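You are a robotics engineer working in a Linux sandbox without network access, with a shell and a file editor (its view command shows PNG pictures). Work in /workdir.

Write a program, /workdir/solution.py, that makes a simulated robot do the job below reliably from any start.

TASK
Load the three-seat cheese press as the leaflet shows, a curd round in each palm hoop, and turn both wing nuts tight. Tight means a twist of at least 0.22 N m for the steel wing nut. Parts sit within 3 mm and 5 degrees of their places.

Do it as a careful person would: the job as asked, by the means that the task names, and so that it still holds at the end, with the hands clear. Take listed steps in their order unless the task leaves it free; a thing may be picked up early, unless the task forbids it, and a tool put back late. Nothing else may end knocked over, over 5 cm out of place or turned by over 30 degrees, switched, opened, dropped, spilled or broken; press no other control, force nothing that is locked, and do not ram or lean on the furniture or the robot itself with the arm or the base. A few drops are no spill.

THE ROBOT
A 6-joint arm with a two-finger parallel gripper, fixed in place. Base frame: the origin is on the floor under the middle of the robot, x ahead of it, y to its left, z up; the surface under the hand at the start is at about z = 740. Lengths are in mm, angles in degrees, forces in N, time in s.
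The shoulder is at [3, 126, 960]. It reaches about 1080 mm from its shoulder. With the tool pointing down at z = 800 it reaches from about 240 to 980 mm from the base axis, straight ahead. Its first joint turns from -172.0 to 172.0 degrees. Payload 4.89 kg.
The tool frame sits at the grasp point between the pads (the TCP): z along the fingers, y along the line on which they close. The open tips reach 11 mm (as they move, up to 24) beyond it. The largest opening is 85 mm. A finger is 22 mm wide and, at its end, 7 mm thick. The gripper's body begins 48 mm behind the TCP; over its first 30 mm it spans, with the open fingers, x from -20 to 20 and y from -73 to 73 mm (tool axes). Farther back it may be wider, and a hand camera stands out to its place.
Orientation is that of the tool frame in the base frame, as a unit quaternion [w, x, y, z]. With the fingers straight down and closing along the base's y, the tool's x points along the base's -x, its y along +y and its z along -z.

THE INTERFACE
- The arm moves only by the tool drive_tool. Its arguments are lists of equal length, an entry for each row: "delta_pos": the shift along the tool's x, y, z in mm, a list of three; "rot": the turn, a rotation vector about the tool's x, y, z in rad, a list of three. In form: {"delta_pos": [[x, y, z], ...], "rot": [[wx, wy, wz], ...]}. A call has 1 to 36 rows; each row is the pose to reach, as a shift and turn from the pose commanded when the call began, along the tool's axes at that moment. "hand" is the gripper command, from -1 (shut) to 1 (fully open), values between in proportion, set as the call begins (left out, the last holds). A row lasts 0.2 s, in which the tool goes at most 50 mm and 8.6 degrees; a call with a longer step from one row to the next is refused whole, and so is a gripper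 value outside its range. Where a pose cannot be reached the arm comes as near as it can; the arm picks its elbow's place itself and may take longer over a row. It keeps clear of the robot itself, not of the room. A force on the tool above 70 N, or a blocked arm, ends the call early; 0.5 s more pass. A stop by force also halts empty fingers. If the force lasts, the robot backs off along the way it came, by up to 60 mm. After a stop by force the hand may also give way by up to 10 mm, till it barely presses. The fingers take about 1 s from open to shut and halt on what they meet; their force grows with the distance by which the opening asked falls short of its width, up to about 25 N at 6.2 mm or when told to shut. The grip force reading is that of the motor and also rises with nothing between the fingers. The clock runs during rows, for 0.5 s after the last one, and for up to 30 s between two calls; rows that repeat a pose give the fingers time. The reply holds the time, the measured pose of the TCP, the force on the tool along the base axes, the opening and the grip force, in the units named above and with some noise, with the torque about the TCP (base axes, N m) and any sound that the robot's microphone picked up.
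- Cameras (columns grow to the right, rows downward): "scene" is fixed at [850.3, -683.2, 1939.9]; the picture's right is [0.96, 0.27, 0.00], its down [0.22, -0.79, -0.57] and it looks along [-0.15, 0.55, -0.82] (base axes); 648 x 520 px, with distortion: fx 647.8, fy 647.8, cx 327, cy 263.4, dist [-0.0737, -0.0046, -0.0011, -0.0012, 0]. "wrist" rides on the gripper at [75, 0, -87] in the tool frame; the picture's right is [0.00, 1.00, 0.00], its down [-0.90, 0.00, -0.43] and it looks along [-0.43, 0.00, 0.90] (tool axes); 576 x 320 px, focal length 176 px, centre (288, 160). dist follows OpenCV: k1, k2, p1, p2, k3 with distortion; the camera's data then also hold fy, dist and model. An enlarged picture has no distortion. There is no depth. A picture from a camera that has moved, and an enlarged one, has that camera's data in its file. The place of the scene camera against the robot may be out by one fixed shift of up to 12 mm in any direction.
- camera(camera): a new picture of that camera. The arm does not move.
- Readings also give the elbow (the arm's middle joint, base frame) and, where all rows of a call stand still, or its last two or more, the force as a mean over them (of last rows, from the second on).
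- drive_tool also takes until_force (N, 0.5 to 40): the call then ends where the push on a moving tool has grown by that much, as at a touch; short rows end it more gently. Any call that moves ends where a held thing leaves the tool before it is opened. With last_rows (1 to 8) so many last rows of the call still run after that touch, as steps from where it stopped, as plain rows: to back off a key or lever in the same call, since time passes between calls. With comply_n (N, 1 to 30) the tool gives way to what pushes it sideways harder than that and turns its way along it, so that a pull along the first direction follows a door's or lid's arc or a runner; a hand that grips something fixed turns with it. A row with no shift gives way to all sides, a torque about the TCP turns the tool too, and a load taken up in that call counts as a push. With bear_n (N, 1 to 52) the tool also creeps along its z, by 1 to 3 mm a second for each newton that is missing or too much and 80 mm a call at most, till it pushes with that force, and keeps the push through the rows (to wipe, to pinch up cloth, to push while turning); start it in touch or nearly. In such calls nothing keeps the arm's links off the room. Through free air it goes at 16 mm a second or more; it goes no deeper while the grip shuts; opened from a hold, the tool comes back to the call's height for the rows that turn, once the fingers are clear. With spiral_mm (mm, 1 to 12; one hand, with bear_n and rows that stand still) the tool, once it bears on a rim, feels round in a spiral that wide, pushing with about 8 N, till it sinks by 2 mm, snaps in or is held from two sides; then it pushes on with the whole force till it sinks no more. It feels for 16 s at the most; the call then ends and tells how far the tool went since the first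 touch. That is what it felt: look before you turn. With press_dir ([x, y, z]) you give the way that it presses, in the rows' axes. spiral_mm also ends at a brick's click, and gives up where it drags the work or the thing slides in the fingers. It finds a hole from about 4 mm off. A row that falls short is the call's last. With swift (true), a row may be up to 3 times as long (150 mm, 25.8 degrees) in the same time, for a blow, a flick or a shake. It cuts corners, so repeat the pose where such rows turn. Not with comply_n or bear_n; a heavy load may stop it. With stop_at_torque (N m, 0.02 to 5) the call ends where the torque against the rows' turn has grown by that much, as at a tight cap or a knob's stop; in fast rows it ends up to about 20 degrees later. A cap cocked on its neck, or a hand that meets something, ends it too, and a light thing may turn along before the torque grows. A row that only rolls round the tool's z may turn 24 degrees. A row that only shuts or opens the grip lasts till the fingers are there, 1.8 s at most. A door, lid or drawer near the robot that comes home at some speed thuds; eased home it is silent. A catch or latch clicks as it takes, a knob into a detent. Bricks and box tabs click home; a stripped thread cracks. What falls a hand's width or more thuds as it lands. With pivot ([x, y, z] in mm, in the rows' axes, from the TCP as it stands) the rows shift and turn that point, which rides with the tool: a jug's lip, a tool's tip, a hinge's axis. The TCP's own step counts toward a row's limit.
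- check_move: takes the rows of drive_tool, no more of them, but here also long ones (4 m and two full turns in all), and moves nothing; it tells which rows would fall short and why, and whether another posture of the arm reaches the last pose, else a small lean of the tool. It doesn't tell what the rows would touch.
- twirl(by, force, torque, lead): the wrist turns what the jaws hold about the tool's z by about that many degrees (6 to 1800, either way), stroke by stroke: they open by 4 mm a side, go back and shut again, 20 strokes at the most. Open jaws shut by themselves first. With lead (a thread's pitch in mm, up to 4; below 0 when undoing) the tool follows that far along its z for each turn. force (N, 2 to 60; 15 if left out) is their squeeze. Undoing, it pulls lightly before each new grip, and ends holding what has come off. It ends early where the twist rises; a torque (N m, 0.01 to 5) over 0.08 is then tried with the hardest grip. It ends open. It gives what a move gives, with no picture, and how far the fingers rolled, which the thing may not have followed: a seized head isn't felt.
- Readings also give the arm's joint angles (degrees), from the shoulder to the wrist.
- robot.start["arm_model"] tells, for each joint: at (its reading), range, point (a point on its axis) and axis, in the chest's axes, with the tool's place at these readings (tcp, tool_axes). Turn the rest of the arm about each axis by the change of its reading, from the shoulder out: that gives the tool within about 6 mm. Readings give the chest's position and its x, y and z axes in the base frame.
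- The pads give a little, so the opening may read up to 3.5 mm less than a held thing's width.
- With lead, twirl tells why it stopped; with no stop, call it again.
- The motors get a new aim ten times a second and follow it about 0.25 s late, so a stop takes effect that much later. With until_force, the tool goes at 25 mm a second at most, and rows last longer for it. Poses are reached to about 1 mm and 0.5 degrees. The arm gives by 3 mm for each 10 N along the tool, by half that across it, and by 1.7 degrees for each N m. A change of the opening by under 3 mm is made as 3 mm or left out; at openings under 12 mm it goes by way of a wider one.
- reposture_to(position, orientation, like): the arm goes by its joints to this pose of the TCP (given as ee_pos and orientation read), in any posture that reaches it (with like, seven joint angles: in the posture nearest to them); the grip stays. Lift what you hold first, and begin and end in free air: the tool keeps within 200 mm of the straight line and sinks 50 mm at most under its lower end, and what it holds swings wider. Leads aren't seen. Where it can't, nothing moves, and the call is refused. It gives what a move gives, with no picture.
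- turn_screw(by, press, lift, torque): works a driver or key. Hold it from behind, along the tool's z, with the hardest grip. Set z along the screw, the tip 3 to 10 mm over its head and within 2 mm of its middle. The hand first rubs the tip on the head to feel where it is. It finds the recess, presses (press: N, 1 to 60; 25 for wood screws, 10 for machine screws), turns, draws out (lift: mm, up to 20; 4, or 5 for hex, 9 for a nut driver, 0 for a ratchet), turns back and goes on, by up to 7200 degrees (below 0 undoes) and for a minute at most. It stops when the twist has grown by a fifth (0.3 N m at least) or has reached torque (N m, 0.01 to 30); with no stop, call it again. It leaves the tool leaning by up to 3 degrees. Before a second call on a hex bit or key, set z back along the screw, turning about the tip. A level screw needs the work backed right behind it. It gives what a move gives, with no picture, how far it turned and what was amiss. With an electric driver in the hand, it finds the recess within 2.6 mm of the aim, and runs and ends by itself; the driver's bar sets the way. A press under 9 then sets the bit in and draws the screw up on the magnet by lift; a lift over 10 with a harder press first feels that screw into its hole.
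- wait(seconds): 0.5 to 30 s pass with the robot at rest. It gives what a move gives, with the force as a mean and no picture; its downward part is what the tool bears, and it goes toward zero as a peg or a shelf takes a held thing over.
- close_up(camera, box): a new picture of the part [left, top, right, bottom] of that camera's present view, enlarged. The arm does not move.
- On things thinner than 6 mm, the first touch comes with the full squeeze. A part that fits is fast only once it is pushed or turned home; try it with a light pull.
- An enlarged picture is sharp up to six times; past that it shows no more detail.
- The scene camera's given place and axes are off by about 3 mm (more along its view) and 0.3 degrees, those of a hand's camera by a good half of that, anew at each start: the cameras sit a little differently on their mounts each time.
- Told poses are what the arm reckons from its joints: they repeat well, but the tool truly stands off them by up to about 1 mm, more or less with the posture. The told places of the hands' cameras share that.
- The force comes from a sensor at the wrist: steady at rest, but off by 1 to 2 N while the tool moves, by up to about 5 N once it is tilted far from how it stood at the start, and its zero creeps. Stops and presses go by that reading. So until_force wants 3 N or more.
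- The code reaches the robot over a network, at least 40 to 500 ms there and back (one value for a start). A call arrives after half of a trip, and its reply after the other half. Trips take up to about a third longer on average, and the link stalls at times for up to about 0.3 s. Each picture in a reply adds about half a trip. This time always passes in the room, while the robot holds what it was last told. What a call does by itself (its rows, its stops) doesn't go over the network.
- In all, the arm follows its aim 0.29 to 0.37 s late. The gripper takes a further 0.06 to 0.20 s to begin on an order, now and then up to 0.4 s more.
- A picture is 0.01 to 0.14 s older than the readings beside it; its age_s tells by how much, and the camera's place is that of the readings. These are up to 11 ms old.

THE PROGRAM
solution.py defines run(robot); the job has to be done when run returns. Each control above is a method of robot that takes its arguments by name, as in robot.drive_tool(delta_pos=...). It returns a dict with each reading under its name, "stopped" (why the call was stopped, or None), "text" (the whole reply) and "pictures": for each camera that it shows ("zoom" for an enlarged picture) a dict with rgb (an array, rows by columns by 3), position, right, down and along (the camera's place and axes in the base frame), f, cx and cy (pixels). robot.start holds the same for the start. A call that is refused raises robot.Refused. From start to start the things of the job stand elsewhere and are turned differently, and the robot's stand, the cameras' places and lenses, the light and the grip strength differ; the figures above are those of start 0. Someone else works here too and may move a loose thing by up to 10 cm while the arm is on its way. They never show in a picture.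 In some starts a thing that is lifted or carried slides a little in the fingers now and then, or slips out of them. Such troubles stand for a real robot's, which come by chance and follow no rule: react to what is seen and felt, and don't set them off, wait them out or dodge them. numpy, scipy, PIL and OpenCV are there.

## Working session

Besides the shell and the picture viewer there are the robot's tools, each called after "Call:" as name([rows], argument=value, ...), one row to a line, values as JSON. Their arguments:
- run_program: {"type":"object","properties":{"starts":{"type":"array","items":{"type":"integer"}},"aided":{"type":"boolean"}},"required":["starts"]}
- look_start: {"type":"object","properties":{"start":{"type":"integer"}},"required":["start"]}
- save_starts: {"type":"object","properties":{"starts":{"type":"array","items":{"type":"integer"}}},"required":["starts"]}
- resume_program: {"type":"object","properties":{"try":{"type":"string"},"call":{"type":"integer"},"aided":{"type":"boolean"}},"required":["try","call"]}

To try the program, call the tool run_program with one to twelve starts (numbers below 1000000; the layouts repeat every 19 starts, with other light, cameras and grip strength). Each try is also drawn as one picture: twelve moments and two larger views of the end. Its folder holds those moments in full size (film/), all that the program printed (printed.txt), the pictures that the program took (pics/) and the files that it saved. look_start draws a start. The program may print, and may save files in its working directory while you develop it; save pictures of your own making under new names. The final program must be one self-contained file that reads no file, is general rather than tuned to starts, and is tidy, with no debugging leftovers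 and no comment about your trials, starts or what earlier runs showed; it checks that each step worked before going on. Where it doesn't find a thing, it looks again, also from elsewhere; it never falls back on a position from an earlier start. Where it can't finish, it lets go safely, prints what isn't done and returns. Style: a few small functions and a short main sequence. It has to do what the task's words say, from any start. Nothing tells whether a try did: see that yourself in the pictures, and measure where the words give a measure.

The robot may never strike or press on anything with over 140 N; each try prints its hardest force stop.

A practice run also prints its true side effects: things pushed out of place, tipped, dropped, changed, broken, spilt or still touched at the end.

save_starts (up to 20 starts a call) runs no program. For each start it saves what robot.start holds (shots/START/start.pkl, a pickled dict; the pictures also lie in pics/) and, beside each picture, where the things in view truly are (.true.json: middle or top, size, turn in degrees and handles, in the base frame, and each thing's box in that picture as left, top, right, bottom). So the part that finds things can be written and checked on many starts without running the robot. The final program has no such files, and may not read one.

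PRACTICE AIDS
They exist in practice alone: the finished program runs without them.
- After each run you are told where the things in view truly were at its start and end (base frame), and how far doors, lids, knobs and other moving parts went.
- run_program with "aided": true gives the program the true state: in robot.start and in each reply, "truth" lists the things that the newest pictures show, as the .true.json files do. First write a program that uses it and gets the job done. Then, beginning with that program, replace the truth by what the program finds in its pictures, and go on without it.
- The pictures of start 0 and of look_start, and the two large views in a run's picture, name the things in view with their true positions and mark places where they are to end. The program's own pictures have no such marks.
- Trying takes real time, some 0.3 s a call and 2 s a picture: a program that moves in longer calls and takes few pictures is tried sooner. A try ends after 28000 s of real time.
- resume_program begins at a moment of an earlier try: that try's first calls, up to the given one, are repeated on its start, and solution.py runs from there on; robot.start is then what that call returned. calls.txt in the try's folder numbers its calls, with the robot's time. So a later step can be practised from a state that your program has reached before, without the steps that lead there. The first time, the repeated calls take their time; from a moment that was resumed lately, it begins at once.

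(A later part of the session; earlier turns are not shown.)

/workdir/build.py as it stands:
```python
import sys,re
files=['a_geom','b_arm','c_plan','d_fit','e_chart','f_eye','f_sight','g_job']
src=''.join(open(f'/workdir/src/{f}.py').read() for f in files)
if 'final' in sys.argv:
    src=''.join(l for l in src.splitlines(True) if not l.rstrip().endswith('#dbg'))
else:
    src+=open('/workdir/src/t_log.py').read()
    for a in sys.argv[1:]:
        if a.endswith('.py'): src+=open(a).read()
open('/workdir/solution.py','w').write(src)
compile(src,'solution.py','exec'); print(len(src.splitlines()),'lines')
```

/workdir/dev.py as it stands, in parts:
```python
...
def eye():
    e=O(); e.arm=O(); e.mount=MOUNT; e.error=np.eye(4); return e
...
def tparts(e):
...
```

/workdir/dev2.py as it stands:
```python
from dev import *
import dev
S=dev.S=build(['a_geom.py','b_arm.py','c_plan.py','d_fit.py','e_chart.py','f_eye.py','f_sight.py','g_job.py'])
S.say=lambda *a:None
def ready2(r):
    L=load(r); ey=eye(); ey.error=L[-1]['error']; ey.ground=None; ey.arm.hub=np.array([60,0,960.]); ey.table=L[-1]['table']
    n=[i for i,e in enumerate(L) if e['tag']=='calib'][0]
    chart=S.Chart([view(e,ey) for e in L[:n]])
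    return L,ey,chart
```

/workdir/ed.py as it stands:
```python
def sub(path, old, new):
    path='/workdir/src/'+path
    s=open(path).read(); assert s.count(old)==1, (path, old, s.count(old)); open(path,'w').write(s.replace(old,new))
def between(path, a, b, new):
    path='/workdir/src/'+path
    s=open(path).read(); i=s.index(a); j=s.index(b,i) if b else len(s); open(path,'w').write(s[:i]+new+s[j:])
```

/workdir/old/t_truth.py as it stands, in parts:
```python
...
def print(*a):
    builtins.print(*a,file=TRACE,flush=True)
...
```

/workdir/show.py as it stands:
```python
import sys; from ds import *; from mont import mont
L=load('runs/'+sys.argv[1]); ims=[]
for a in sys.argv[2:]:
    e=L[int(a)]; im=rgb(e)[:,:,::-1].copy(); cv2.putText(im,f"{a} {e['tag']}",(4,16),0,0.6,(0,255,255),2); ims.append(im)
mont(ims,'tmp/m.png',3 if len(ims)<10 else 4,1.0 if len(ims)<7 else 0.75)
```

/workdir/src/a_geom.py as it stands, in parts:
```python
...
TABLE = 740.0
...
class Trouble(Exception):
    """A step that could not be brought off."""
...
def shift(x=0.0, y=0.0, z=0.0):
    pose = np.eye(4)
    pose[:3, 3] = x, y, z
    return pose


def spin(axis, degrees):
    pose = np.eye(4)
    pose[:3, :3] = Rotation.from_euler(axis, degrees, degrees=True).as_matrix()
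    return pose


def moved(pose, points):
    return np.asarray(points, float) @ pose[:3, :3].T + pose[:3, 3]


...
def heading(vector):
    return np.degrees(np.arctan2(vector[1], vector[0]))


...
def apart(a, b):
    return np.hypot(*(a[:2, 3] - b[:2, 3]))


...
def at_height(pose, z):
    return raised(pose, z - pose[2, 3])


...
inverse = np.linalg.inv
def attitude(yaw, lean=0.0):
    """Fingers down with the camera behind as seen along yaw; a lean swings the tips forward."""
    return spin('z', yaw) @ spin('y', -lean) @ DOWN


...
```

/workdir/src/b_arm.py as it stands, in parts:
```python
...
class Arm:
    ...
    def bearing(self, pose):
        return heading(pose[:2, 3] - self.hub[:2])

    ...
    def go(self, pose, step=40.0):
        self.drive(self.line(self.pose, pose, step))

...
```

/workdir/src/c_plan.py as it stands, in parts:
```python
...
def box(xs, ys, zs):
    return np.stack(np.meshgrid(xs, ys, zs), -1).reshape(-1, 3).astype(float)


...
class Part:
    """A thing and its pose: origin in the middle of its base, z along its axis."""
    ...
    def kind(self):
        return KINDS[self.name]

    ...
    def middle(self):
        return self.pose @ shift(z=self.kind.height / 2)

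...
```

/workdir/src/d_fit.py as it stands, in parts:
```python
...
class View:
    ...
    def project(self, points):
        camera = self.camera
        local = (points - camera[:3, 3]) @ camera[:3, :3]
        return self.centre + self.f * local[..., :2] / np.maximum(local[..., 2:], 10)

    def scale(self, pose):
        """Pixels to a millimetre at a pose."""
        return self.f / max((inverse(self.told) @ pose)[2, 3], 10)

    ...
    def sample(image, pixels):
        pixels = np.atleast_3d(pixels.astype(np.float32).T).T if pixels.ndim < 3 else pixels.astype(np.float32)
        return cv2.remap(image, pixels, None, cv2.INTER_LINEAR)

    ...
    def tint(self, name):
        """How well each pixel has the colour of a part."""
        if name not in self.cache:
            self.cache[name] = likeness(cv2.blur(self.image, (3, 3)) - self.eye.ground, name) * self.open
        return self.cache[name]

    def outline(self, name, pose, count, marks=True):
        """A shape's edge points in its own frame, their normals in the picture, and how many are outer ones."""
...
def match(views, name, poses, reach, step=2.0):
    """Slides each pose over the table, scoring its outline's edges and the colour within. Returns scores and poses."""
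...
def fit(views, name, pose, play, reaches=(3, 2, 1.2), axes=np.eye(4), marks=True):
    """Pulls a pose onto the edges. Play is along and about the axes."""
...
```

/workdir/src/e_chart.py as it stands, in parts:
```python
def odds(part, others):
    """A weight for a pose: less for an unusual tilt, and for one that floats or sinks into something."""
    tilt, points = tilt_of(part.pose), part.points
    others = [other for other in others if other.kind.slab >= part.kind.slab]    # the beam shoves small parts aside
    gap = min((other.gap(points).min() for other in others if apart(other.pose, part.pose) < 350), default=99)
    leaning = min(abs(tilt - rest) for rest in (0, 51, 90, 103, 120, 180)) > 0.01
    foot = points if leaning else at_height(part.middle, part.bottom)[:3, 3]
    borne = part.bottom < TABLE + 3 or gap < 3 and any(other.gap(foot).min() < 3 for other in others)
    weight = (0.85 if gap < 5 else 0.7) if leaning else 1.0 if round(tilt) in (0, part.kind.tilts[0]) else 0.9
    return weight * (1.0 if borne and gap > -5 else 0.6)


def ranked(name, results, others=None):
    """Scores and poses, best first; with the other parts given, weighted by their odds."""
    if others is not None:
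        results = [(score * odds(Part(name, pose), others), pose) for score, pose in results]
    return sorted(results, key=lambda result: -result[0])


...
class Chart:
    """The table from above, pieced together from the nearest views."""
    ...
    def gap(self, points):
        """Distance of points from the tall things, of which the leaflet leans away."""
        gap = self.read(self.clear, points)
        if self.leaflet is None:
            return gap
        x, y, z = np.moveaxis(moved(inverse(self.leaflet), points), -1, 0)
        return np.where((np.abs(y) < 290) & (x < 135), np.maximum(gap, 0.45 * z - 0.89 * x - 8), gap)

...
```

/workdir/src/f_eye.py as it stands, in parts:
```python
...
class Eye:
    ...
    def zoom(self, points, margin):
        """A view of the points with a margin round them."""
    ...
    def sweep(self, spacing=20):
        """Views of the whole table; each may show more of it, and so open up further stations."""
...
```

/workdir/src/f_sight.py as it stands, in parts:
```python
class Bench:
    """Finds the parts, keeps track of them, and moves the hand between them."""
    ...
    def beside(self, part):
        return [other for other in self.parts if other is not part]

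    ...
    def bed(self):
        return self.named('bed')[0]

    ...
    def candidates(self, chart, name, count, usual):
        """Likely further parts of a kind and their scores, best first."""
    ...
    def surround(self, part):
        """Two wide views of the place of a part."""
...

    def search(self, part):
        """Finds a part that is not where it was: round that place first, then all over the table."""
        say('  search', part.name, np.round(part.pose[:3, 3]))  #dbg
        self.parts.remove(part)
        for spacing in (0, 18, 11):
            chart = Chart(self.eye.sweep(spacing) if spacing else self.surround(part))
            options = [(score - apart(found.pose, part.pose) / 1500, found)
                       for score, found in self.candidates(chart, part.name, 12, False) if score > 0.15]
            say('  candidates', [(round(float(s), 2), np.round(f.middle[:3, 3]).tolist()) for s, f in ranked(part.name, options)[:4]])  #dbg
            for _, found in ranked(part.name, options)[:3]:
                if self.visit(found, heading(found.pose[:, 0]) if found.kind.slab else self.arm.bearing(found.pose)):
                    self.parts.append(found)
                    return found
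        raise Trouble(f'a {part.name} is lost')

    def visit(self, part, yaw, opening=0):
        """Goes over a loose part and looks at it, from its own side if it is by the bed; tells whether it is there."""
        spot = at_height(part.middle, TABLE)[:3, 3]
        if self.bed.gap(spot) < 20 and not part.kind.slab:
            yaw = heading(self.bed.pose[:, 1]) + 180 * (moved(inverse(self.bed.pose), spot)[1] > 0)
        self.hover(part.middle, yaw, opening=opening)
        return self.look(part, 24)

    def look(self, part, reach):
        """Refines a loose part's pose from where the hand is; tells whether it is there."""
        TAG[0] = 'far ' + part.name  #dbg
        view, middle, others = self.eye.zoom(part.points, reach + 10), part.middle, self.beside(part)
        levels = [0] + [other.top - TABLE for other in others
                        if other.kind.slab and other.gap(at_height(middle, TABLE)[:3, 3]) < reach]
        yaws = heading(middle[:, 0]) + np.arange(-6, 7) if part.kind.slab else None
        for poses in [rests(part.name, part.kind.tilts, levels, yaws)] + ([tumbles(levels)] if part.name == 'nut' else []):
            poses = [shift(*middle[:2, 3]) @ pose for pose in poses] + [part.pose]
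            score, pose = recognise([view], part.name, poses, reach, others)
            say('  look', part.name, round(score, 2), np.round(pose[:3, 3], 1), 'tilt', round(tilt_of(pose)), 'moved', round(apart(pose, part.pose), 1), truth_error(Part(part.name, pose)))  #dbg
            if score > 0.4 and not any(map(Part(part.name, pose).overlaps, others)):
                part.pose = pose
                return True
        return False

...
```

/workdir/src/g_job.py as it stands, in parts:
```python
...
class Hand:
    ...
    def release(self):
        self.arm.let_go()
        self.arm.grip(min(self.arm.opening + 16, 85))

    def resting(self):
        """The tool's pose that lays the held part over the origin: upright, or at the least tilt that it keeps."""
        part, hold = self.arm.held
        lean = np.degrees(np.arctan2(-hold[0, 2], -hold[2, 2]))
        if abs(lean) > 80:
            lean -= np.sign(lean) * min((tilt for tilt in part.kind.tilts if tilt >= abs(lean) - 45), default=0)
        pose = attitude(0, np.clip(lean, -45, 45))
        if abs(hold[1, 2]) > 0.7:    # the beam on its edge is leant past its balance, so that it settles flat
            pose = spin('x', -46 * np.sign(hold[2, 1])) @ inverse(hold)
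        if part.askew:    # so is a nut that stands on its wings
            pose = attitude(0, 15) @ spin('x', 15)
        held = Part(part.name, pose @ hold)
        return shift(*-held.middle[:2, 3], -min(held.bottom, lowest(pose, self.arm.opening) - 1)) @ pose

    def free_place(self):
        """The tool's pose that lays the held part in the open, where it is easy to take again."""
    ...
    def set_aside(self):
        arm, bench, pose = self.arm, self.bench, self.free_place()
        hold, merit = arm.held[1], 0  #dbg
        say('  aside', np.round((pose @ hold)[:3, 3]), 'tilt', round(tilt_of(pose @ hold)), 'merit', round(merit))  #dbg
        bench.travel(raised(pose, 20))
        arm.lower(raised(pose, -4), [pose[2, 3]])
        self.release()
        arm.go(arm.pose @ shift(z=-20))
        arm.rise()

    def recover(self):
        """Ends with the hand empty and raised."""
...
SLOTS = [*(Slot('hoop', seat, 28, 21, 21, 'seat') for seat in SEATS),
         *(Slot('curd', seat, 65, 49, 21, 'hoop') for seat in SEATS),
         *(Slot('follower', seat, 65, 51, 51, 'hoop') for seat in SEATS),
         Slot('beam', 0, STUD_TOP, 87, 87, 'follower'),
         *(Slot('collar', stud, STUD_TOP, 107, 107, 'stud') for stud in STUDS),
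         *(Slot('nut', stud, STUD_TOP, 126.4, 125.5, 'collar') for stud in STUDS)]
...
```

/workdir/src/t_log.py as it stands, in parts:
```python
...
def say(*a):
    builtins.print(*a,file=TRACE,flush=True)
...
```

Call:
run_program(starts=[324,325,327,328,329,330], aided=true)

```text
start 324: the program ran to its end; ended at 1789 s after 595 calls; force stops 0; side effects: none; picture: runs/049_start324/film.png
truly, at the start (base frame, mm): three-seat press bed middle [568.0, 294.0, 805.0], turned -49.0 degrees; plaited palm hoop middle [688.0, 51.0, 762.0], turned -93.0 degrees; fresh curd round middle [428.0, 668.0, 755.0], turned -20.0 degrees; beech follower middle [909.0, -88.0, 758.0], turned 126.0 degrees; plaited palm hoop middle [956.0, 100.0, 762.0], turned 16.0 degrees; fresh curd round middle [243.0, 544.0, 761.0], turned -54.0 degrees; beech follower middle [785.0, 267.0, 758.0], turned 53.0 degrees; plaited palm hoop middle [615.0, -23.0, 762.0], turned 13.0 degrees; fresh curd round middle [525.0, 606.0, 755.0], turned -17.0 degrees; beech follower middle [870.0, 220.0, 758.0], turned -159.0 degrees; dark press beam middle [651.0, 430.0, 750.0], turned 127.0 degrees; brass collar middle [407.0, 591.0, 746.0], turned 177.0 degrees; brass collar middle [167.0, 409.0, 746.0], turned -120.0 degrees; steel wing nut middle [306.0, 665.0, 747.0], turned 103.0 degrees; steel wing nut middle [391.0, 300.0, 747.0], turned 18.0 degrees
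truly, at the end (base frame, mm): three-seat press bed middle [569.0, 295.0, 805.0], turned -49.0 degrees; plaited palm hoop middle [621.0, 234.0, 783.0], turned -142.0 degrees; beech follower middle [517.0, 355.0, 809.0], turned -87.0 degrees; plaited palm hoop middle [517.0, 355.0, 783.0], turned -32.0 degrees; beech follower middle [621.0, 234.0, 809.0], turned 4.0 degrees; plaited palm hoop middle [569.0, 295.0, 783.0], turned -21.0 degrees; beech follower middle [568.0, 295.0, 809.0], turned 152.0 degrees; dark press beam middle [568.0, 296.0, 837.0], turned 131.0 degrees; brass collar middle [654.0, 197.0, 853.0], turned 52.0 degrees; brass collar middle [484.0, 393.0, 853.0], turned 130.0 degrees; steel wing nut middle [484.0, 393.0, 878.0], turned 40.0 degrees; steel wing nut middle [654.0, 197.0, 877.0], turned 16.0 degrees; white draining board middle [351.0, 480.0, 745.0], turned -48.0 degrees; press leaflet middle [882.0, 453.0, 873.0], turned -39.0 degrees
Trying again: a follower is no longer where it was
Trying again: a nut is no longer where it was
Trying again: the fingers missed a nut
loaded; drops 9

start 325: the program ran to its end; ended at 2847 s after 1014 calls; force stops 0; side effects: none; picture: runs/049_start325/film.png
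truly, at the start (base frame, mm): three-seat press bed middle [570.0, 205.0, 805.0], turned -44.0 degrees; plaited palm hoop middle [780.0, 47.0, 762.0], turned -110.0 degrees; fresh curd round middle [211.0, 379.0, 755.0], turned -24.0 degrees; beech follower middle [451.0, 94.0, 758.0], turned 82.0 degrees; plaited palm hoop middle [965.0, -118.0, 762.0], turned 112.0 degrees; fresh curd round middle [362.0, 386.0, 765.0], turned 7.0 degrees; beech follower middle [591.0, 19.0, 758.0], turned -71.0 degrees; plaited palm hoop middle [919.0, -15.0, 762.0], turned 83.0 degrees; fresh curd round middle [647.0, 396.0, 755.0], turned 88.0 degrees; beech follower middle [670.0, -84.0, 758.0], turned -108.0 degrees; dark press beam middle [795.0, 211.0, 750.0], turned 143.0 degrees; brass collar middle [501.0, 421.0, 746.0], turned -48.0 degrees; brass collar middle [438.0, 518.0, 746.0], turned 89.0 degrees; steel wing nut middle [574.0, 345.0, 747.0], turned 94.0 degrees; steel wing nut middle [379.0, 615.0, 747.0], turned 82.0 degrees
truly, at the end (base frame, mm): three-seat press bed middle [568.0, 205.0, 805.0], turned -44.0 degrees; plaited palm hoop middle [626.0, 149.0, 783.0], turned -152.0 degrees; beech follower middle [626.0, 150.0, 809.0], turned 54.0 degrees; plaited palm hoop middle [510.0, 259.0, 783.0], turned 83.0 degrees; beech follower middle [568.0, 204.0, 809.0], turned -100.0 degrees; plaited palm hoop middle [568.0, 204.0, 783.0], turned 53.0 degrees; beech follower middle [511.0, 259.0, 809.0], turned -122.0 degrees; dark press beam middle [568.0, 205.0, 837.0], turned 136.0 degrees; brass collar middle [662.0, 116.0, 853.0], turned -140.0 degrees; brass collar middle [474.0, 294.0, 853.0], turned -86.0 degrees; steel wing nut middle [474.0,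 294.0, 878.0], turned -150.0 degrees; steel wing nut middle [662.0, 115.0, 877.0], turned 8.0 degrees; white draining board middle [351.0, 426.0, 745.0], turned -60.0 degrees; press leaflet middle [807.0, 476.0, 873.0], turned -47.0 degrees
Trying again: a hoop is no longer where it was
Trying again: a collar is no longer where it was
Trying again: the arm fell short
Trying again: a part has slipped
Trying again: a nut does not stand upright
Trying again: a nut does not stand upright
Trying again: a nut does not stand upright
Trying again: a nut does not stand upright
Trying again: a part has slipped
Trying again: the fingers met something beside a nut
Trying again: a part has slipped
loaded; drops 10

start 327: the program ran to its end; ended at 1616 s after 561 calls; force stops 0; side effects: none; picture: runs/049_start327/film.png
truly, at the start (base frame, mm): three-seat press bed middle [502.0, 292.0, 805.0], turned -46.0 degrees; plaited palm hoop middle [830.0, 208.0, 762.0], turned -114.0 degrees; fresh curd round middle [340.0, 438.0, 761.0], turned -2.0 degrees; beech follower middle [681.0, -55.0, 758.0], turned 120.0 degrees; plaited palm hoop middle [959.0, 121.0, 762.0], turned -18.0 degrees; fresh curd round middle [141.0, 614.0, 755.0], turned 162.0 degrees; beech follower middle [675.0, 157.0, 758.0], turned -28.0 degrees; plaited palm hoop middle [480.0, 69.0, 762.0], turned 105.0 degrees; fresh curd round middle [384.0, 237.0, 755.0], turned 162.0 degrees; beech follower middle [621.0, 66.0, 758.0], turned 166.0 degrees; dark press beam middle [578.0, 397.0, 750.0], turned -50.0 degrees; brass collar middle [277.0, 613.0, 746.0], turned 158.0 degrees; brass collar middle [252.0, 670.0, 746.0], turned 158.0 degrees; steel wing nut middle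 [365.0, 534.0, 747.0], turned -47.0 degrees; steel wing nut middle [343.0, 669.0, 747.0], turned 172.0 degrees; press leaflet middle [736.0, 549.0, 873.0], turned -40.0 degrees
truly, at the end (base frame, mm): three-seat press bed middle [502.0, 290.0, 805.0], turned -46.0 degrees; plaited palm hoop middle [502.0, 291.0, 783.0], turned -157.0 degrees; beech follower middle [446.0, 349.0, 809.0], turned 89.0 degrees; plaited palm hoop middle [447.0, 348.0, 783.0], turned -65.0 degrees; beech follower middle [502.0, 290.0, 809.0], turned -89.0 degrees; plaited palm hoop middle [558.0, 232.0, 783.0], turned 60.0 degrees; beech follower middle [559.0, 233.0, 809.0], turned 135.0 degrees; dark press beam middle [503.0, 290.0, 837.0], turned -46.0 degrees; brass collar middle [592.0, 197.0, 853.0], turned -66.0 degrees; brass collar middle [413.0, 384.0, 853.0], turned 52.0 degrees; steel wing nut middle [592.0, 196.0, 877.0], turned 17.0 degrees; steel wing nut middle [412.0, 384.0, 878.0], turned 43.0 degrees; white draining board middle [263.0, 447.0, 745.0], turned -50.0 degrees; press leaflet middle [736.0, 549.0, 873.0], turned -40.0 degrees
Trying again: a hoop is no longer where it was
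Trying again: the fingers missed a nut
Trying again: a part has slipped
loaded; drops 6

start 328: the program ran to its end; ended at 1154 s after 389 calls; force stops 0; side effects: none; picture: runs/049_start328/film.png
truly, at the start (base frame, mm): three-seat press bed middle [376.0, -288.0, 805.0], turned -172.0 degrees; plaited palm hoop middle [587.0, -595.0, 762.0], turned 3.0 degrees; fresh curd round middle [603.0, 206.0, 755.0], turned -162.0 degrees; beech follower middle [458.0, -413.0, 758.0], turned -17.0 degrees; plaited palm hoop middle [609.0, -472.0, 762.0], turned -149.0 degrees; fresh curd round middle [320.0, -164.0, 755.0], turned -77.0 degrees; beech follower middle [772.0, -542.0, 758.0], turned 179.0 degrees; plaited palm hoop middle [489.0, -670.0, 762.0], turned 75.0 degrees; fresh curd round middle [377.0, 103.0, 755.0], turned 139.0 degrees; beech follower middle [381.0, -582.0, 758.0], turned 135.0 degrees; dark press beam middle [593.0, -237.0, 750.0], turned -99.0 degrees; brass collar middle [589.0, 54.0, 746.0], turned 83.0 degrees; brass collar middle [690.0, 145.0, 746.0], turned -158.0 degrees; steel wing nut middle [414.0, -122.0, 747.0], turned 90.0 degrees; steel wing nut middle [505.0, -164.0, 747.0], turned -74.0 degrees
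truly, at the end (base frame, mm): three-seat press bed middle [376.0, -288.0, 805.0], turned -172.0 degrees; plaited palm hoop middle [375.0, -288.0, 783.0], turned 71.0 degrees; beech follower middle [296.0, -299.0, 809.0], turned 52.0 degrees; plaited palm hoop middle [297.0, -300.0, 783.0], turned -96.0 degrees; beech follower middle [455.0, -277.0, 809.0], turned -144.0 degrees; plaited palm hoop middle [455.0, -277.0, 783.0], turned 141.0 degrees; beech follower middle [376.0, -288.0, 809.0], turned -144.0 degrees; dark press beam middle [377.0, -288.0, 837.0], turned -172.0 degrees; brass collar middle [248.0, -307.0, 853.0], turned 106.0 degrees; brass collar middle [505.0, -270.0, 853.0], turned -150.0 degrees; steel wing nut middle [266.0, -333.0, 781.0], turned 90.0 degrees; steel wing nut middle [252.0, -330.0, 782.0], turned 53.0 degrees; white draining board middle [485.0, 50.0, 745.0], turned -90.0 degrees; press leaflet middle [831.0, -187.0, 873.0], turned -85.0 degrees
Trying again: a nut is no longer where it was
Trying again: the fingers missed a nut
Stopped a nut is lost Slot(name='nut', along=-130.0, rim=129.3, release=126.4, rest=125.5, under='collar') drops 2

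start 329: the program ran to its end; ended at 1943 s after 671 calls; force stops 0; side effects: none; picture: runs/049_start329/film.png
truly, at the start (base frame, mm): three-seat press bed middle [393.0, -240.0, 805.0], turned -149.0 degrees; plaited palm hoop middle [712.0, -428.0, 762.0], turned 139.0 degrees; fresh curd round middle [311.0, 95.0, 755.0], turned -28.0 degrees; beech follower middle [587.0, -520.0, 758.0], turned -153.0 degrees; plaited palm hoop middle [408.0, -464.0, 762.0], turned -135.0 degrees; fresh curd round middle [643.0, 32.0, 765.0], turned 39.0 degrees; beech follower middle [486.0, -562.0, 758.0], turned -1.0 degrees; plaited palm hoop middle [581.0, -603.0, 762.0], turned 5.0 degrees; fresh curd round middle [682.0, -204.0, 755.0], turned -93.0 degrees; beech follower middle [566.0, -410.0, 758.0], turned -85.0 degrees; dark press beam middle [610.0, -189.0, 750.0], turned -92.0 degrees; brass collar middle [399.0, 96.0, 746.0], turned 143.0 degrees; brass collar middle [542.0, -58.0, 746.0], turned -105.0 degrees; steel wing nut middle [541.0, 319.0, 747.0], turned -152.0 degrees; steel wing nut middle [431.0, -47.0, 747.0], turned -117.0 degrees; press leaflet middle [827.0, -142.0, 873.0], turned -90.0 degrees
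truly, at the end (base frame, mm): three-seat press bed middle [390.0, -243.0, 805.0], turned -149.0 degrees; plaited palm hoop middle [390.0, -244.0, 783.0], turned -146.0 degrees; beech follower middle [458.0, -202.0, 809.0], turned -62.0 degrees; plaited palm hoop middle [322.0, -285.0, 783.0], turned -42.0 degrees; beech follower middle [391.0, -244.0, 809.0], turned -71.0 degrees; plaited palm hoop middle [458.0, -202.0, 783.0], turned 97.0 degrees; beech follower middle [322.0, -284.0, 809.0], turned 168.0 degrees; dark press beam middle [391.0, -243.0, 837.0], turned -149.0 degrees; brass collar middle [501.0, -175.0, 853.0], turned -106.0 degrees; brass collar middle [279.0, -311.0, 853.0], turned -43.0 degrees; steel wing nut middle [279.0, -310.0, 877.0], turned 115.0 degrees; steel wing nut middle [496.0, -155.0, 781.0], turned 38.0 degrees; white draining board middle [583.0, 98.0, 745.0], turned -60.0 degrees; press leaflet middle [827.0, -142.0, 873.0], turned -90.0 degrees; aluminium milk churn middle [860.0, 310.0, 893.0], turned -70.0 degrees
Trying again: a part has slipped
Stopped a nut is lost Slot(name='nut', along=130.0, rim=129.3, release=126.4, rest=125.5, under='collar') drops 8

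start 330: the program ran to its end; ended at 1226 s after 484 calls; force stops 0; side effects: none; picture: runs/049_start330/film.png
truly, at the start (base frame, mm): three-seat press bed middle [514.0, -328.0, 805.0], turned -89.0 degrees; plaited palm hoop middle [325.0, -369.0, 762.0], turned 128.0 degrees; fresh curd round middle [493.0, -30.0, 765.0], turned -149.0 degrees; beech follower middle [361.0, -699.0, 758.0], turned 66.0 degrees; plaited palm hoop middle [636.0, -592.0, 762.0], turned 151.0 degrees; fresh curd round middle [691.0, -95.0, 755.0], turned -6.0 degrees; beech follower middle [565.0, -832.0, 758.0], turned -178.0 degrees; plaited palm hoop middle [532.0, -604.0, 762.0], turned 146.0 degrees; fresh curd round middle [293.0, -42.0, 755.0], turned -94.0 degrees; beech follower middle [583.0, -746.0, 758.0], turned -137.0 degrees; dark press beam middle [660.0, -363.0, 750.0], turned -82.0 degrees; brass collar middle [407.0, -340.0, 746.0], turned 80.0 degrees; brass collar middle [360.0, -94.0, 746.0], turned 161.0 degrees; steel wing nut middle [357.0, -28.0, 747.0], turned -82.0 degrees; steel wing nut middle [608.0, -16.0, 747.0], turned 135.0 degrees
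truly, at the end (base frame, mm): three-seat press bed middle [513.0, -328.0, 805.0], turned -89.0 degrees; plaited palm hoop middle [515.0, -409.0, 783.0], turned 118.0 degrees; beech follower middle [515.0, -409.0, 809.0], turned 53.0 degrees; plaited palm hoop middle [511.0, -249.0, 783.0], turned 122.0 degrees; beech follower middle [512.0, -248.0, 809.0], turned 168.0 degrees; plaited palm hoop middle [513.0, -328.0, 783.0], turned 119.0 degrees; beech follower middle [513.0, -329.0, 809.0], turned -166.0 degrees; dark press beam middle [514.0, -328.0, 837.0], turned -89.0 degrees; brass collar middle [516.0, -459.0, 853.0], turned -56.0 degrees; brass collar middle [509.0, -199.0, 853.0], turned -133.0 degrees; steel wing nut middle [510.0, -198.0, 878.0], turned 150.0 degrees; steel wing nut middle [516.0, -458.0, 877.0], turned -47.0 degrees; white draining board middle [493.0, -45.0, 745.0], turned -101.0 degrees; press leaflet middle [829.0, -370.0, 873.0], turned -91.0 degrees
loaded; drops 6
```

```bash
cd /workdir && f(){ grep -v '^    t=\|travel cost' runs/049_start$1/trace.txt | awk '/DROPPED nut/{p=1} p' | grep -v 'survey\|dropped for\|  bed \|shows collar\|pic .* \(under\|search\|over\|done\)' | sed 's/ERR/E/' | cut -c1-130; }; f 328 | head -60
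```

```text
  DROPPED nut [-128.  -36.  141.]
  grasp nut [ 254. -342.  921.] merit 8.9 room 27 slant 0 roll -32 opening 20.5
    pic 92 far nut
  look nut 0.28 [ 261.1 -332.7  740. ] tilt 0 moved 12.1 E [  1.1   1.3 -28.5] ttilt 0 dyaw 0
  look nut 0.44 [ 259.7 -325.3  775.6] tilt 45 moved 18.1 E [ 0.1 -0.2  3.3] ttilt 0 dyaw 4
  grasp nut [ 261. -347.  800.] merit -22.0 room -5 slant 0 roll -4 opening 62
  extract nut room [2.] lean 15 width 21 local [-121.  -28.   44.] tilt 45
  shows nut 0.13
  MISHAP a nut is no longer where it was
  seated nut 0.1 [-0.9  1.4] 125.9 free [-0.6  1.5  0.4] 1.6 E [-14.1  28.9  97. ] ttilt 0 dyaw 40
  grasp nut [ 494. -166.  766.] merit -13.1 room 6 slant 71 roll 67 opening 54
    pic 96 far nut
  look nut 0.93 [ 517.  -162.1  750.2] tilt 103 moved 3.2 E [-0.8 -0.1  0.4] ttilt 103 dyaw -2
  grasp nut [ 494. -168.  766.] merit -11.8 room 6 slant 71 roll 65 opening 54
  skim touched -1.9
  MISHAP the fingers missed a nut
  seated nut 0.05 [-3.1 -1.5] 143.8 free [-4.  -1.5 -0.3] 1.3 E [-15.9  24.9  97. ] ttilt 0 dyaw 58
  grasp nut [ 494. -168.  766.] merit -13.7 room 6 slant 71 roll -115 opening 54
    pic 100 far nut
  look nut 0.54 [ 523.3 -158.1  750.2] tilt 103 moved 7.5 E [-1.1  0.   0.4] ttilt 103 dyaw -1
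  grasp nut [ 515. -175.  764.] merit -18.1 room 9 slant 103 roll -80 opening 62
  shows nut 0.58
  skim touched -1.7
  aside [ 584. -116.  751.] tilt 103 merit 0
  grasp nut [ 583. -143.  765.] merit -3.7 room 20 slant 58 roll -37 opening 62
    pic 102 far nut
  look nut 0.53 [ 583.8 -115.5  750.2] tilt 103 moved 0.6 E [-0.8  0.3  0.4] ttilt 103 dyaw -2
  grasp nut [ 583. -142.  765.] merit -3.7 room 15 slant 58 roll -39 opening 62
  shows nut 0.67
  skim touched -1.5
  aside [ 584. -143.  742.] tilt 13 merit 0
  grasp nut [ 583. -152.  782.] merit 9.1 room 40 slant 0 roll 36 opening 20.5
    pic 104 far nut
  look nut 0.75 [ 582.3 -143.5  740. ] tilt 0 moved 1.1 E [-0.7  0.5 -0.5] ttilt 0 dyaw 0
  grasp nut [ 582. -143.  780.] merit 9.6 room 60 slant 0 roll 41 opening 20.5
  shows nut 0.78
  DROPPED nut [-128.  -31.  142.]
  seated nut 0.04 [-0.   2.6] 92.0 free [-0.3  2.3 -0. ] 0.7 E [-4.3 26.2 96. ] ttilt 68 dyaw 47
  grasp nut [ 253. -338.  922.] merit 8.9 room 28 slant 0 roll -32 opening 20.5
    pic 110 far nut
  look nut 0.21 [ 266.5 -333.5  740. ] tilt 0 moved 14.3 E [  0.5  -0.5 -28.5] ttilt 0 dyaw 3
  look nut 0.23 [ 244.8 -320.   755. ] tilt 90 moved 19.3 E [ -6.5  -2.4 -27. ] ttilt 68 dyaw -50
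  search nut [ 253. -338.  882.]
  candidates [(0.08, [456.0, -45.0, 757.0]), (0.06, [429.0, 40.0, 768.0]), (0.02, [423.0, -27.0, 768.0]), (-0.0, [501.0, -53.0, 76
    pic 113 far nut
  look nut 0.3 [445.8 -44.8 758. ] tilt 51 moved 9.1 E [189.5 288.9 -15.1] ttilt 0 dyaw 58
  look nut 0.33 [446.2 -44.2 757. ] tilt 50 moved 9.7 E [189.7 287.4 -16. ] ttilt 0 dyaw 66
    pic 114 far nut
  look nut 0.18 [437.5  56.1 775.6] tilt 173 moved 30.7 E [173.1 388.9 -17.8] ttilt 0 dyaw -11
  look nut 0.2 [437.5  31.  775.8] tilt 150 moved 11.3 E [173.4 369.9 -16. ] ttilt 0 dyaw 16
    pic 115 far nut
  look nut 0.24 [439.2 -46.3 760.2] tilt 103 moved 24.8 E [182.  295.1 -23.6] ttilt 0 dyaw 44
  look nut 0.32 [438.5 -44.1 771.2] tilt 133 moved 23.4 E [178.2 296.1 -18.3] ttilt 0 dyaw 41
  candidates [(0.14, [224.0, -301.0, 862.0]), (0.08, [185.0, -116.0, 756.0]), (0.02, [510.0, -333.0, 752.0]), (-0.02, [464.0, -49.
    pic 124 far nut
  look nut 0.17 [ 220.7 -294.4  765. ] tilt 180 moved 8.6 E [-31.3  35.6 -29.5] ttilt 68 dyaw 45
  look nut 0.2 [ 211.8 -284.8  766.7] tilt 148 moved 21.5 E [-39.   51.6 -25.9] ttilt 68 dyaw 27
    pic 125 far nut
  look nut 0.27 [ 169.5 -107.5  748. ] tilt 51 moved 13.3 E [-82.6 232.2 -26.1] ttilt 68 dyaw 1
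  look nut 0.21 [ 166.8 -101.3  765.8] tilt 150 moved 16.9 E [-81.1 233.4 -27. ] ttilt 68 dyaw 50
```

```bash
cd /workdir && f(){ grep -v '^    t=\|travel cost' runs/049_start$1/trace.txt | awk '/DROPPED nut/{p=1} p' | grep -v 'survey\|dropped for\|  bed \|shows collar\|pic .* \(under\|search\|over\|done\)' | sed 's/ERR/E/' | cut -c1-120; }; f 329 | tac | sed '/DROPPED/q' | tac | grep -v 'E \[ *-\?[0-9]\{3\}' | head -40; echo; for s in 324 325 327 329 330; do echo == $s; grep 'extract\|MISHAP [^d]' runs/049_start$s/trace.txt | cut -c1-100 | uniq -c | head -24; done
```

```text
  DROPPED nut [132.  39. 141.]
  grasp nut [ 482. -141.  921.] merit 8.9 room 27 slant 0 roll -34 opening 20.5
    pic 177 far nut
  look nut 0.31 [ 495.8 -155.7  768. ] tilt 0 moved 19.9 E [-0.2 -0.7 -0.5] ttilt 0 dyaw 0
  look nut 0.28 [ 491.4 -156.1  771.2] tilt 24 moved 17.5 E [0.2 0.4 1.6] ttilt 0 dyaw -10
  search nut [ 482. -141.  881.]
  candidates [(0.17, [268.0, -327.0, 860.0]), (0.17, [603.0, 5.0, 757.0]), (0.16, [541.0, 111.0, 757.0]), (0.14, [879.0,
    pic 180 far nut
  look nut 0.26 [ 277.5 -306.1  852.6] tilt 4 moved 23.5 E [ -1.8   4.7 -11.9] ttilt 0 dyaw -1
  look nut 0.32 [ 280.4 -314.5  872.8] tilt 125 moved 18.1 E [ -1.9   5.1 -11.4] ttilt 0 dyaw 3
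    pic 181 far nut
    pic 182 far nut
  look nut 0.19 [528.6 104.  764.3] tilt 177 moved 10.0 E [ 33.2 259.2 -29.2] ttilt 0 dyaw 82
  look nut 0.21 [531.4 103.6 775.8] tilt 150 moved 7.4 E [ 39.2 253.6 -16. ] ttilt 0 dyaw 78
  candidates [(0.06, [626.0, 2.0, 762.0]), (0.05, [734.0, 52.0, 747.0]), (0.05, [186.0, -120.0, 756.0]), (0.03, [650.0, 
    pic 191 far nut
    pic 192 far nut
    pic 193 far nut
  candidates [(0.07, [608.0, 7.0, 757.0]), (0.06, [636.0, 3.0, 754.0]), (0.06, [567.0, 42.0, 751.0]), (0.04, [175.0, -11
    pic 208 far nut
    pic 209 far nut
    pic 210 far nut
  look nut 0.17 [575.8  27.1 775. ] tilt 180 moved 17.1 E [ 79.8 182.1 -18.5] ttilt 0 dyaw -89
  look nut 0.19 [570.7  26.3 767.8] tilt 147 moved 16.0 E [ 79.3 176.4 -23.7] ttilt 0 dyaw 74

== 324
      1   MISHAP a follower is no longer where it was
      1   extract nut room [7.] lean 15 width 45 local [-14.  70.  13.] tilt 0
      1   extract width 21.1 force [-6.1, -1.7, 2.2]
      1   extract nut room [3.] lean 15 width 49 local [ 71. -74.   7.] tilt 103
      1   MISHAP a nut is no longer where it was
      1   extract nut room [3.] lean 15 width 49 local [ 71. -75.   7.] tilt 103
      1   extract width 44.8 force [-1.6, 0.2, 3.5]
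      1   extract nut room [9.] lean 15 width 41 local [130. -75.  13.] tilt 0
      1   extract width 17.8 force [-0.8, 0.7, 1.5]
      1   MISHAP the fingers missed a nut
== 325
      1   MISHAP a hoop is no longer where it was
      1   MISHAP a collar is no longer where it was
      1   extract nut room [10.] lean 15 width 48 local [-65. -76.   7.] tilt 103
      1   extract width 19.5 force [2.6, 0.6, 16.0]
      1   MISHAP the arm fell short
      1   MISHAP a part has slipped
      1   extract nut room [11.] lean 0 width 20 local [  67. -109.   12.] tilt 180
      1   extract width 19.2 force [-0.5, 0.4, 0.3]
      1   extract nut room [32.] lean 0 width 20 local [  50. -130.   12.] tilt 180
      1   extract width 19.2 force [-0.8, 0.4, 0.0]
      1   extract nut room [32.] lean 0 width 20 local [  52. -130.   12.] tilt 180
      1   extract width 19.2 force [-0.8, 0.6, -0.2]
      1   extract nut room [32.] lean 0 width 20 local [  57. -130.   12.] tilt 180
      1   extract width 19.2 force [-1.2, 0.5, 0.0]
      1   extract nut room [31.] lean 0 width 20 local [  61. -129.   12.] tilt 180
      1   extract width 19.2 force [-1.1, 0.4, 0.0]
      1   extract nut room [33.] lean 0 width 20 local [  64. -131.   12.] tilt 180
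      1   extract width 19.2 force [-0.8, -0.2, -0.1]
      1   MISHAP a nut does not stand upright
      1   extract nut room [34.] lean 0 width 20 local [  67. -131.   12.] tilt 180
      1   extract width 19.2 force [-0.9, -0.4, -0.3]
      1   extract nut room [34.] lean 0 width 20 local [  70. -132.   12.] tilt 180
      1   extract width 19.2 force [-0.7, 0.1, -0.2]
      1   extract nut room [34.] lean 0 width 20 local [  75. -132.   12.] tilt 180
== 327
      1   MISHAP a hoop is no longer where it was
      1   extract nut room [21.] lean 15 width 29 local [117. -99.   7.] tilt 103
      1   extract width 20.9 force [-0.3, 1.1, 1.3]
      1   MISHAP the fingers missed a nut
      1   extract nut room [10.] lean 15 width 29 local [188. -26.   7.] tilt 103
      1   extract width 20.0 force [0.3, 1.2, 1.7]
      1   MISHAP a part has slipped
      1   extract nut room [6.] lean 15 width 30 local [183.  -6.   7.] tilt 103
      1   extract width 19.6 force [0.6, 1.2, 1.8]
== 329
      1   MISHAP a part has slipped
== 330
```

```bash
cd /workdir && python show.py 049_start328 92 110 && cp tmp/m.png tmp/m1.png && python show.py 049_start329 177 178 179 && cp tmp/m.png tmp/m2.png && python - <<'E'
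import cv2, numpy as np
ims=[cv2.imread(f'/workdir/tmp/m{k}.png') for k in (1,2)]
w=max(i.shape[1] for i in ims)
out=np.vstack([np.pad(i,((0,0),(0,w-i.shape[1]),(0,0))) for i in ims])
cv2.imwrite('/workdir/tmp/m.png',cv2.resize(out,None,fx=0.8,fy=0.8,interpolation=cv2.INTER_AREA))
E
grep -n -m3 -A14 'width 20 local \[  52' runs/049_start325/trace.txt | cut -c1-170
```

```text
916:  extract nut room [32.] lean 0 width 20 local [  52. -130.   12.] tilt 180
917-  travel cost 0 height 205
918-    t=1487.8 p=[620.4, 336.0, 812.7] e=[0.2, 1.4, 0.8] F=[-1.3, 0.1, 0.2] T=[-0.03, -0.19, 0.02] w=30.0 gf=0.1 q6=19.1 {'hand': np.float64(-0.2941272096351387)}  
919-    pic 154 under nut
920-  shows nut 0.61
921-    t=1493.1 p=[620.5, 334.3, 766.4] e=[0.3, -0.3, -0.5] F=[-1.0, 0.3, 0.2] T=[-0.04, -0.12, 0.04] w=30.0 gf=0.1 q6=18.6 {'until_force': 4.0}  
922-    t=1495.4 p=[620.5, 334.7, 763.6] e=[0.3, 0.1, 4.3] F=[-0.7, 0.2, 1.1] T=[-0.06, -0.14, 0.03] w=30.0 gf=0.3 q6=19.1 {'until_force': 4.0} stopped in row 7: the forc
923-  skim touched -2.7
924-    t=1496.6 p=[620.3, 334.5, 764.5] e=[0.1, -0.1, -0.1] F=[-0.8, 0.5, 0.1] T=[-0.08, -0.1, 0.02] w=30.0 gf=0.1 q6=19.0   
925-    t=1498.7 p=[620.3, 334.6, 764.6] e=[0.0, 0.0, 0.0] F=[-0.8, 0.6, -0.2] T=[-0.08, -0.1, 0.02] w=19.2 gf=41.5 q6=19.0   
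926-  extract width 19.2 force [-0.8, 0.6, -0.2]
927-  aside [623. 332. 744.] tilt 21 merit 0
928-  travel cost 0 height 68
929-    t=1502.5 p=[613.2, 341.5, 798.3] e=[-0.9, 0.4, 0.2] F=[-1.2, 0.4, 0.5] T=[-0.06, -0.1, 0.04] w=19.2 gf=41.5 q6=27.9   
930-    t=1505.7 p=[614.4, 340.8, 773.6] e=[0.3, -0.3, -0.5] F=[-1.2, 0.4, 0.4] T=[-0.08, -0.1, 0.02] w=19.2 gf=42.0 q6=27.8 {'until_force': 4.0}  
```

View /workdir/tmp/m.png

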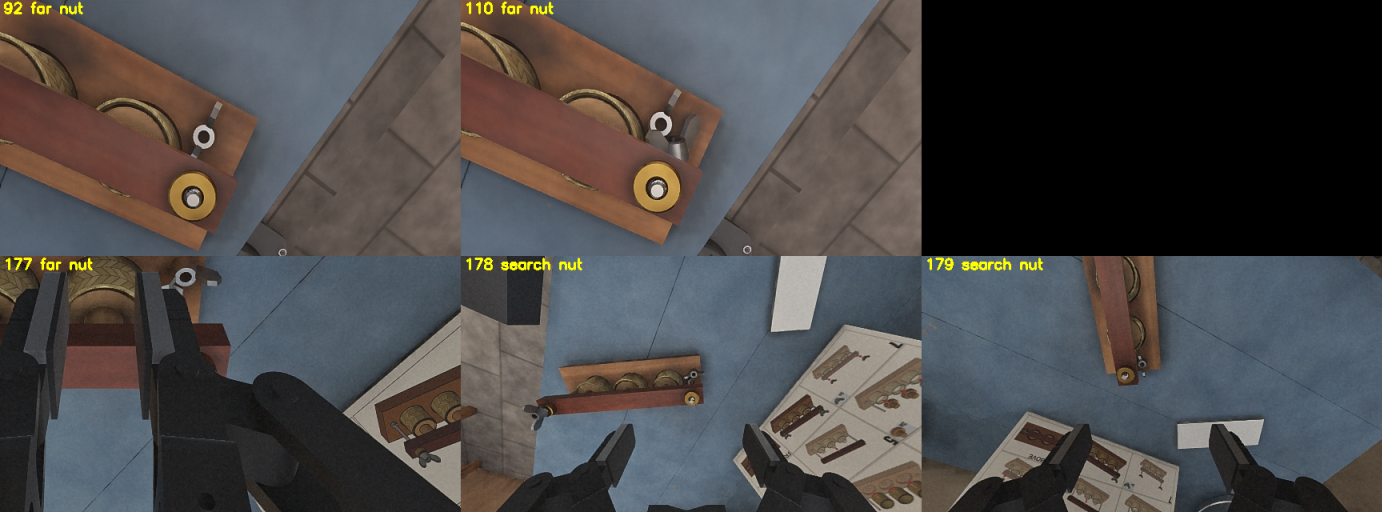

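```bash
cd /workdir && python - <<'E'
from ed import *
sub('e_chart.py','''    others = [other for other in others if other.kind.slab >= part.kind.slab]    # the beam shoves small parts aside
''','''    # the beam shoves small parts aside, and they can lie under it once it is loaded
    others = [other for other in others if other.kind.slab >= part.kind.slab and other.bottom < part.top]
''')
sub('f_sight.py','''        view, middle, others = self.eye.zoom(part.points, reach + 10), part.middle, self.beside(part)
''','''        fallen, middle, others = np.minimum(part.points, (np.inf, np.inf, TABLE + 60)), part.middle, self.beside(part)
        view = self.eye.zoom(fallen, reach + 10)
''')
E
cat > t57.py <<'E'
from dev2 import *
def scene(L,k):
    T=[]
    for j in range(max(k-8,0),k+1):
        for p in tparts(L[j]):
            if p.name=='bed': bed=p
    B=bed.pose
    return B,[bed]+[S.Part(s.name,B@S.shift(s.along,0,s.rest),True) for s in S.SLOTS[:-2]]
if __name__=='__main__':
  for run,k in (('049_start328',92),('049_start329',177),('049_start329',178),('049_start329',179),('047_start326',179),('047_start324',184),('047_start324',165)):
    L,ey,chart=ready2('runs/'+run); v=view(L[k],ey); B,P=scene(L,k)
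    for n in tparts(L[k]):
        if n.name=='nut' and 760<n.pose[2,3]<775:
            pose=S.fit([v],'nut',n.pose,(2,2,0,0,0,5))
            s=S.match([v],'nut',[pose],0,1.2)[0][0]
            pts,N,outer=v.outline('nut',pose,72); px=v.project(S.moved(pose,pts))[None]; sc=v.scale(pose)
            col=v.sample(v.tint('nut'),(px-2.5*sc*N)[:,:outer:2]).mean()
            print(run,k,'local',np.round((S.inverse(B)@pose)[:3,3]),'raw',round(s,2),'colour',round(col,2),'factor',round(min(.25+1.25*col/1.1,1),2),'odds',S.odds(S.Part('nut',pose),P),'gaps',[(p.name,round(p.gap(S.Part('nut',pose).points).min())) for p in P if p.gap(S.Part('nut',pose).points).min()<3],'px/mm',round(sc,1))
E
python t57.py
```

```text
049_start328 92 local [121.  28.  29.] raw 0.56 colour 0.62 factor 0.96 odds 1.0 gaps [('bed', 0), ('beam', -11), ('collar', -3)] px/mm 1.7
049_start329 177 local [-135.  -21.   28.] raw 0.5 colour 0.33 factor 0.62 odds 1.0 gaps [('bed', 0), ('beam', -5), ('collar', -2)] px/mm 1.7
049_start329 178 local [-136.  -20.   28.] raw 0.41 colour 0.47 factor 0.79 odds 1.0 gaps [('bed', 0), ('beam', -6), ('collar', -2)] px/mm 0.6
049_start329 179 local [-135.  -20.   28.] raw 0.3 colour 0.4 factor 0.71 odds 1.0 gaps [('bed', 0), ('beam', -6), ('collar', -2)] px/mm 0.6
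047_start326 179 local [-128.   39.   28.] raw 0.34 colour 0.43 factor 0.74 odds 1.0 gaps [('bed', 0)] px/mm 3.0
047_start324 184 local [-132.   33.   28.] raw 0.27 colour 0.43 factor 0.73 odds 1.0 gaps [('bed', 0), ('beam', -1)] px/mm 2.9
047_start324 165 local [-131.   39.   28.] raw 0.48 colour 0.5 factor 0.82 odds 1.0 gaps [('bed', 0)] px/mm 2.9
```

```bash
cd /workdir && python - <<'E'
from ed import *
between('f_sight.py','    def search(','    def visit(','''    def guesses(self, part):
        """Where a lost part may be: round its place, on the bed's margins near by, or anywhere on the table."""
        margins = [self.bed.pose @ shift(*spot) for spot in box(range(-125, 126, 50), (-35, 35), (28,))]
        for spacing in (0, 18, 11):
            chart = Chart(self.eye.sweep(spacing) if spacing else self.surround(part))
            options = [(score - apart(found.pose, part.pose) / 1500, found)
                       for score, found in self.candidates(chart, part.name, 12, False) if score > 0.15]
            say('  candidates', [(round(float(s), 2), np.round(f.middle[:3, 3]).tolist()) for s, f in ranked(part.name, options)[:4]])  #dbg
            yield from (found for _, found in ranked(part.name, options)[:3])
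            if not spacing and not part.kind.slab:
                yield from (Part(part.name, pose) for pose in margins if apart(pose, part.pose) < 100)

    def search(self, part):
        """Finds a part that is not where it was."""
        say('  search', part.name, np.round(part.pose[:3, 3]))  #dbg
        self.parts.remove(part)
        for found in self.guesses(part):
            if self.visit(found, heading(found.pose[:, 0]) if found.kind.slab else self.arm.bearing(found.pose)):
                self.parts.append(found)
                return found
        raise Trouble(f'a {part.name} is lost')

''')
sub('g_job.py','''        if part.askew:    # so is a nut that stands on its wings
            pose = attitude(0, 15) @ spin('x', 15)
''','')
sub('g_job.py','''        arm, bench, pose = self.arm, self.bench, self.free_place()
''','''        """Lays the held part in the open; a nut that stands on its wings is tipped over there."""
        arm, bench, pose, askew = self.arm, self.bench, self.free_place(), self.arm.held[0].askew
''')
sub('g_job.py','''        self.release()
        arm.go(arm.pose @ shift(z=-20))
''','''        self.release()
        if askew:
            arm.go(arm.pose @ shift(y=15), 4)
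        arm.go(arm.pose @ shift(z=-20))
''')
E
cat > t58.py <<'E'
from t57 import *
from multiprocessing import Pool
def job(run):
    L,ey,chart=ready2('runs/'+run); out=[]
    first=[k for k,e in enumerate(L) if e['tag']=='far nut'][0]
    for k,e in enumerate(L):
        if e['tag']!='far nut': continue
        B,P=scene(L,k) if any(p.name=='bed' for j in range(k-8,k+1) for p in tparts(L[j])) else (None,None)
        if B is None or P[0].gap(S.at_height(e['pose'],740)[:3,3])>15: continue
        nuts=[p for p in tparts(e) if p.name=='nut']
        P+=[p for p in nuts if p.pose[2,3]>855 and abs((S.inverse(B)@p.pose)[1,3])<3]
        v=view(e,ey); b=S.Bench.__new__(S.Bench); b.eye=O(); b.eye.zoom=lambda *a:v
        part=S.Part('nut',S.shift(*e['pose'][:2,3],768)); b.parts=P+[part]; F=[]; S.say=lambda *a:F.append(a); S.TAG=['']; S.truth_error=lambda p:''
        ok=b.look(part,24); err=min([np.linalg.norm((n.middle-part.middle)[:3,3]) for n in nuts]+[999])
        near=min([S.apart(n.middle,e['pose']) for n in nuts if n not in P]+[999])
        out.append((run[-12:],k,'ok' if ok else 'no',[float(f[2]) for f in F],'err',round(err) if ok else '-','nearest',round(near)))
    return out
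with Pool(2) as P_:
    for o in P_.imap(job,['049_start328','049_start329','049_start324','049_start330','047_start326','047_start324']):
        for r in o:
            if r[2]=='ok' or max(r[3])>0.3 or r[-1]<30: print(*r,flush=True)
        print(len(o),'looks')
E
OMP_NUM_THREADS=1 timeout 570 python t58.py
```

```text
5 looks
049_start329 162 ok [0.64] err 1 nearest 1
6 looks
049_start324 120 ok [0.67] err 0 nearest 1
4 looks
4 looks
047_start326 169 no [0.36, 0.33] err - nearest 2
047_start326 179 no [0.34, 0.31] err - nearest 3
047_start326 194 no [0.37, 0.35] err - nearest 2
5 looks
047_start324 118 ok [0.73] err 1 nearest 2
047_start324 165 ok [0.48] err 1 nearest 1
047_start324 174 no [0.26, 0.26] err - nearest 0
047_start324 184 no [0.22, 0.27] err - nearest 2
047_start324 198 no [0.25, 0.25] err - nearest 1
8 looks
```

```bash
cd /workdir && python build.py storm3.py
```

```text
1716 lines
```

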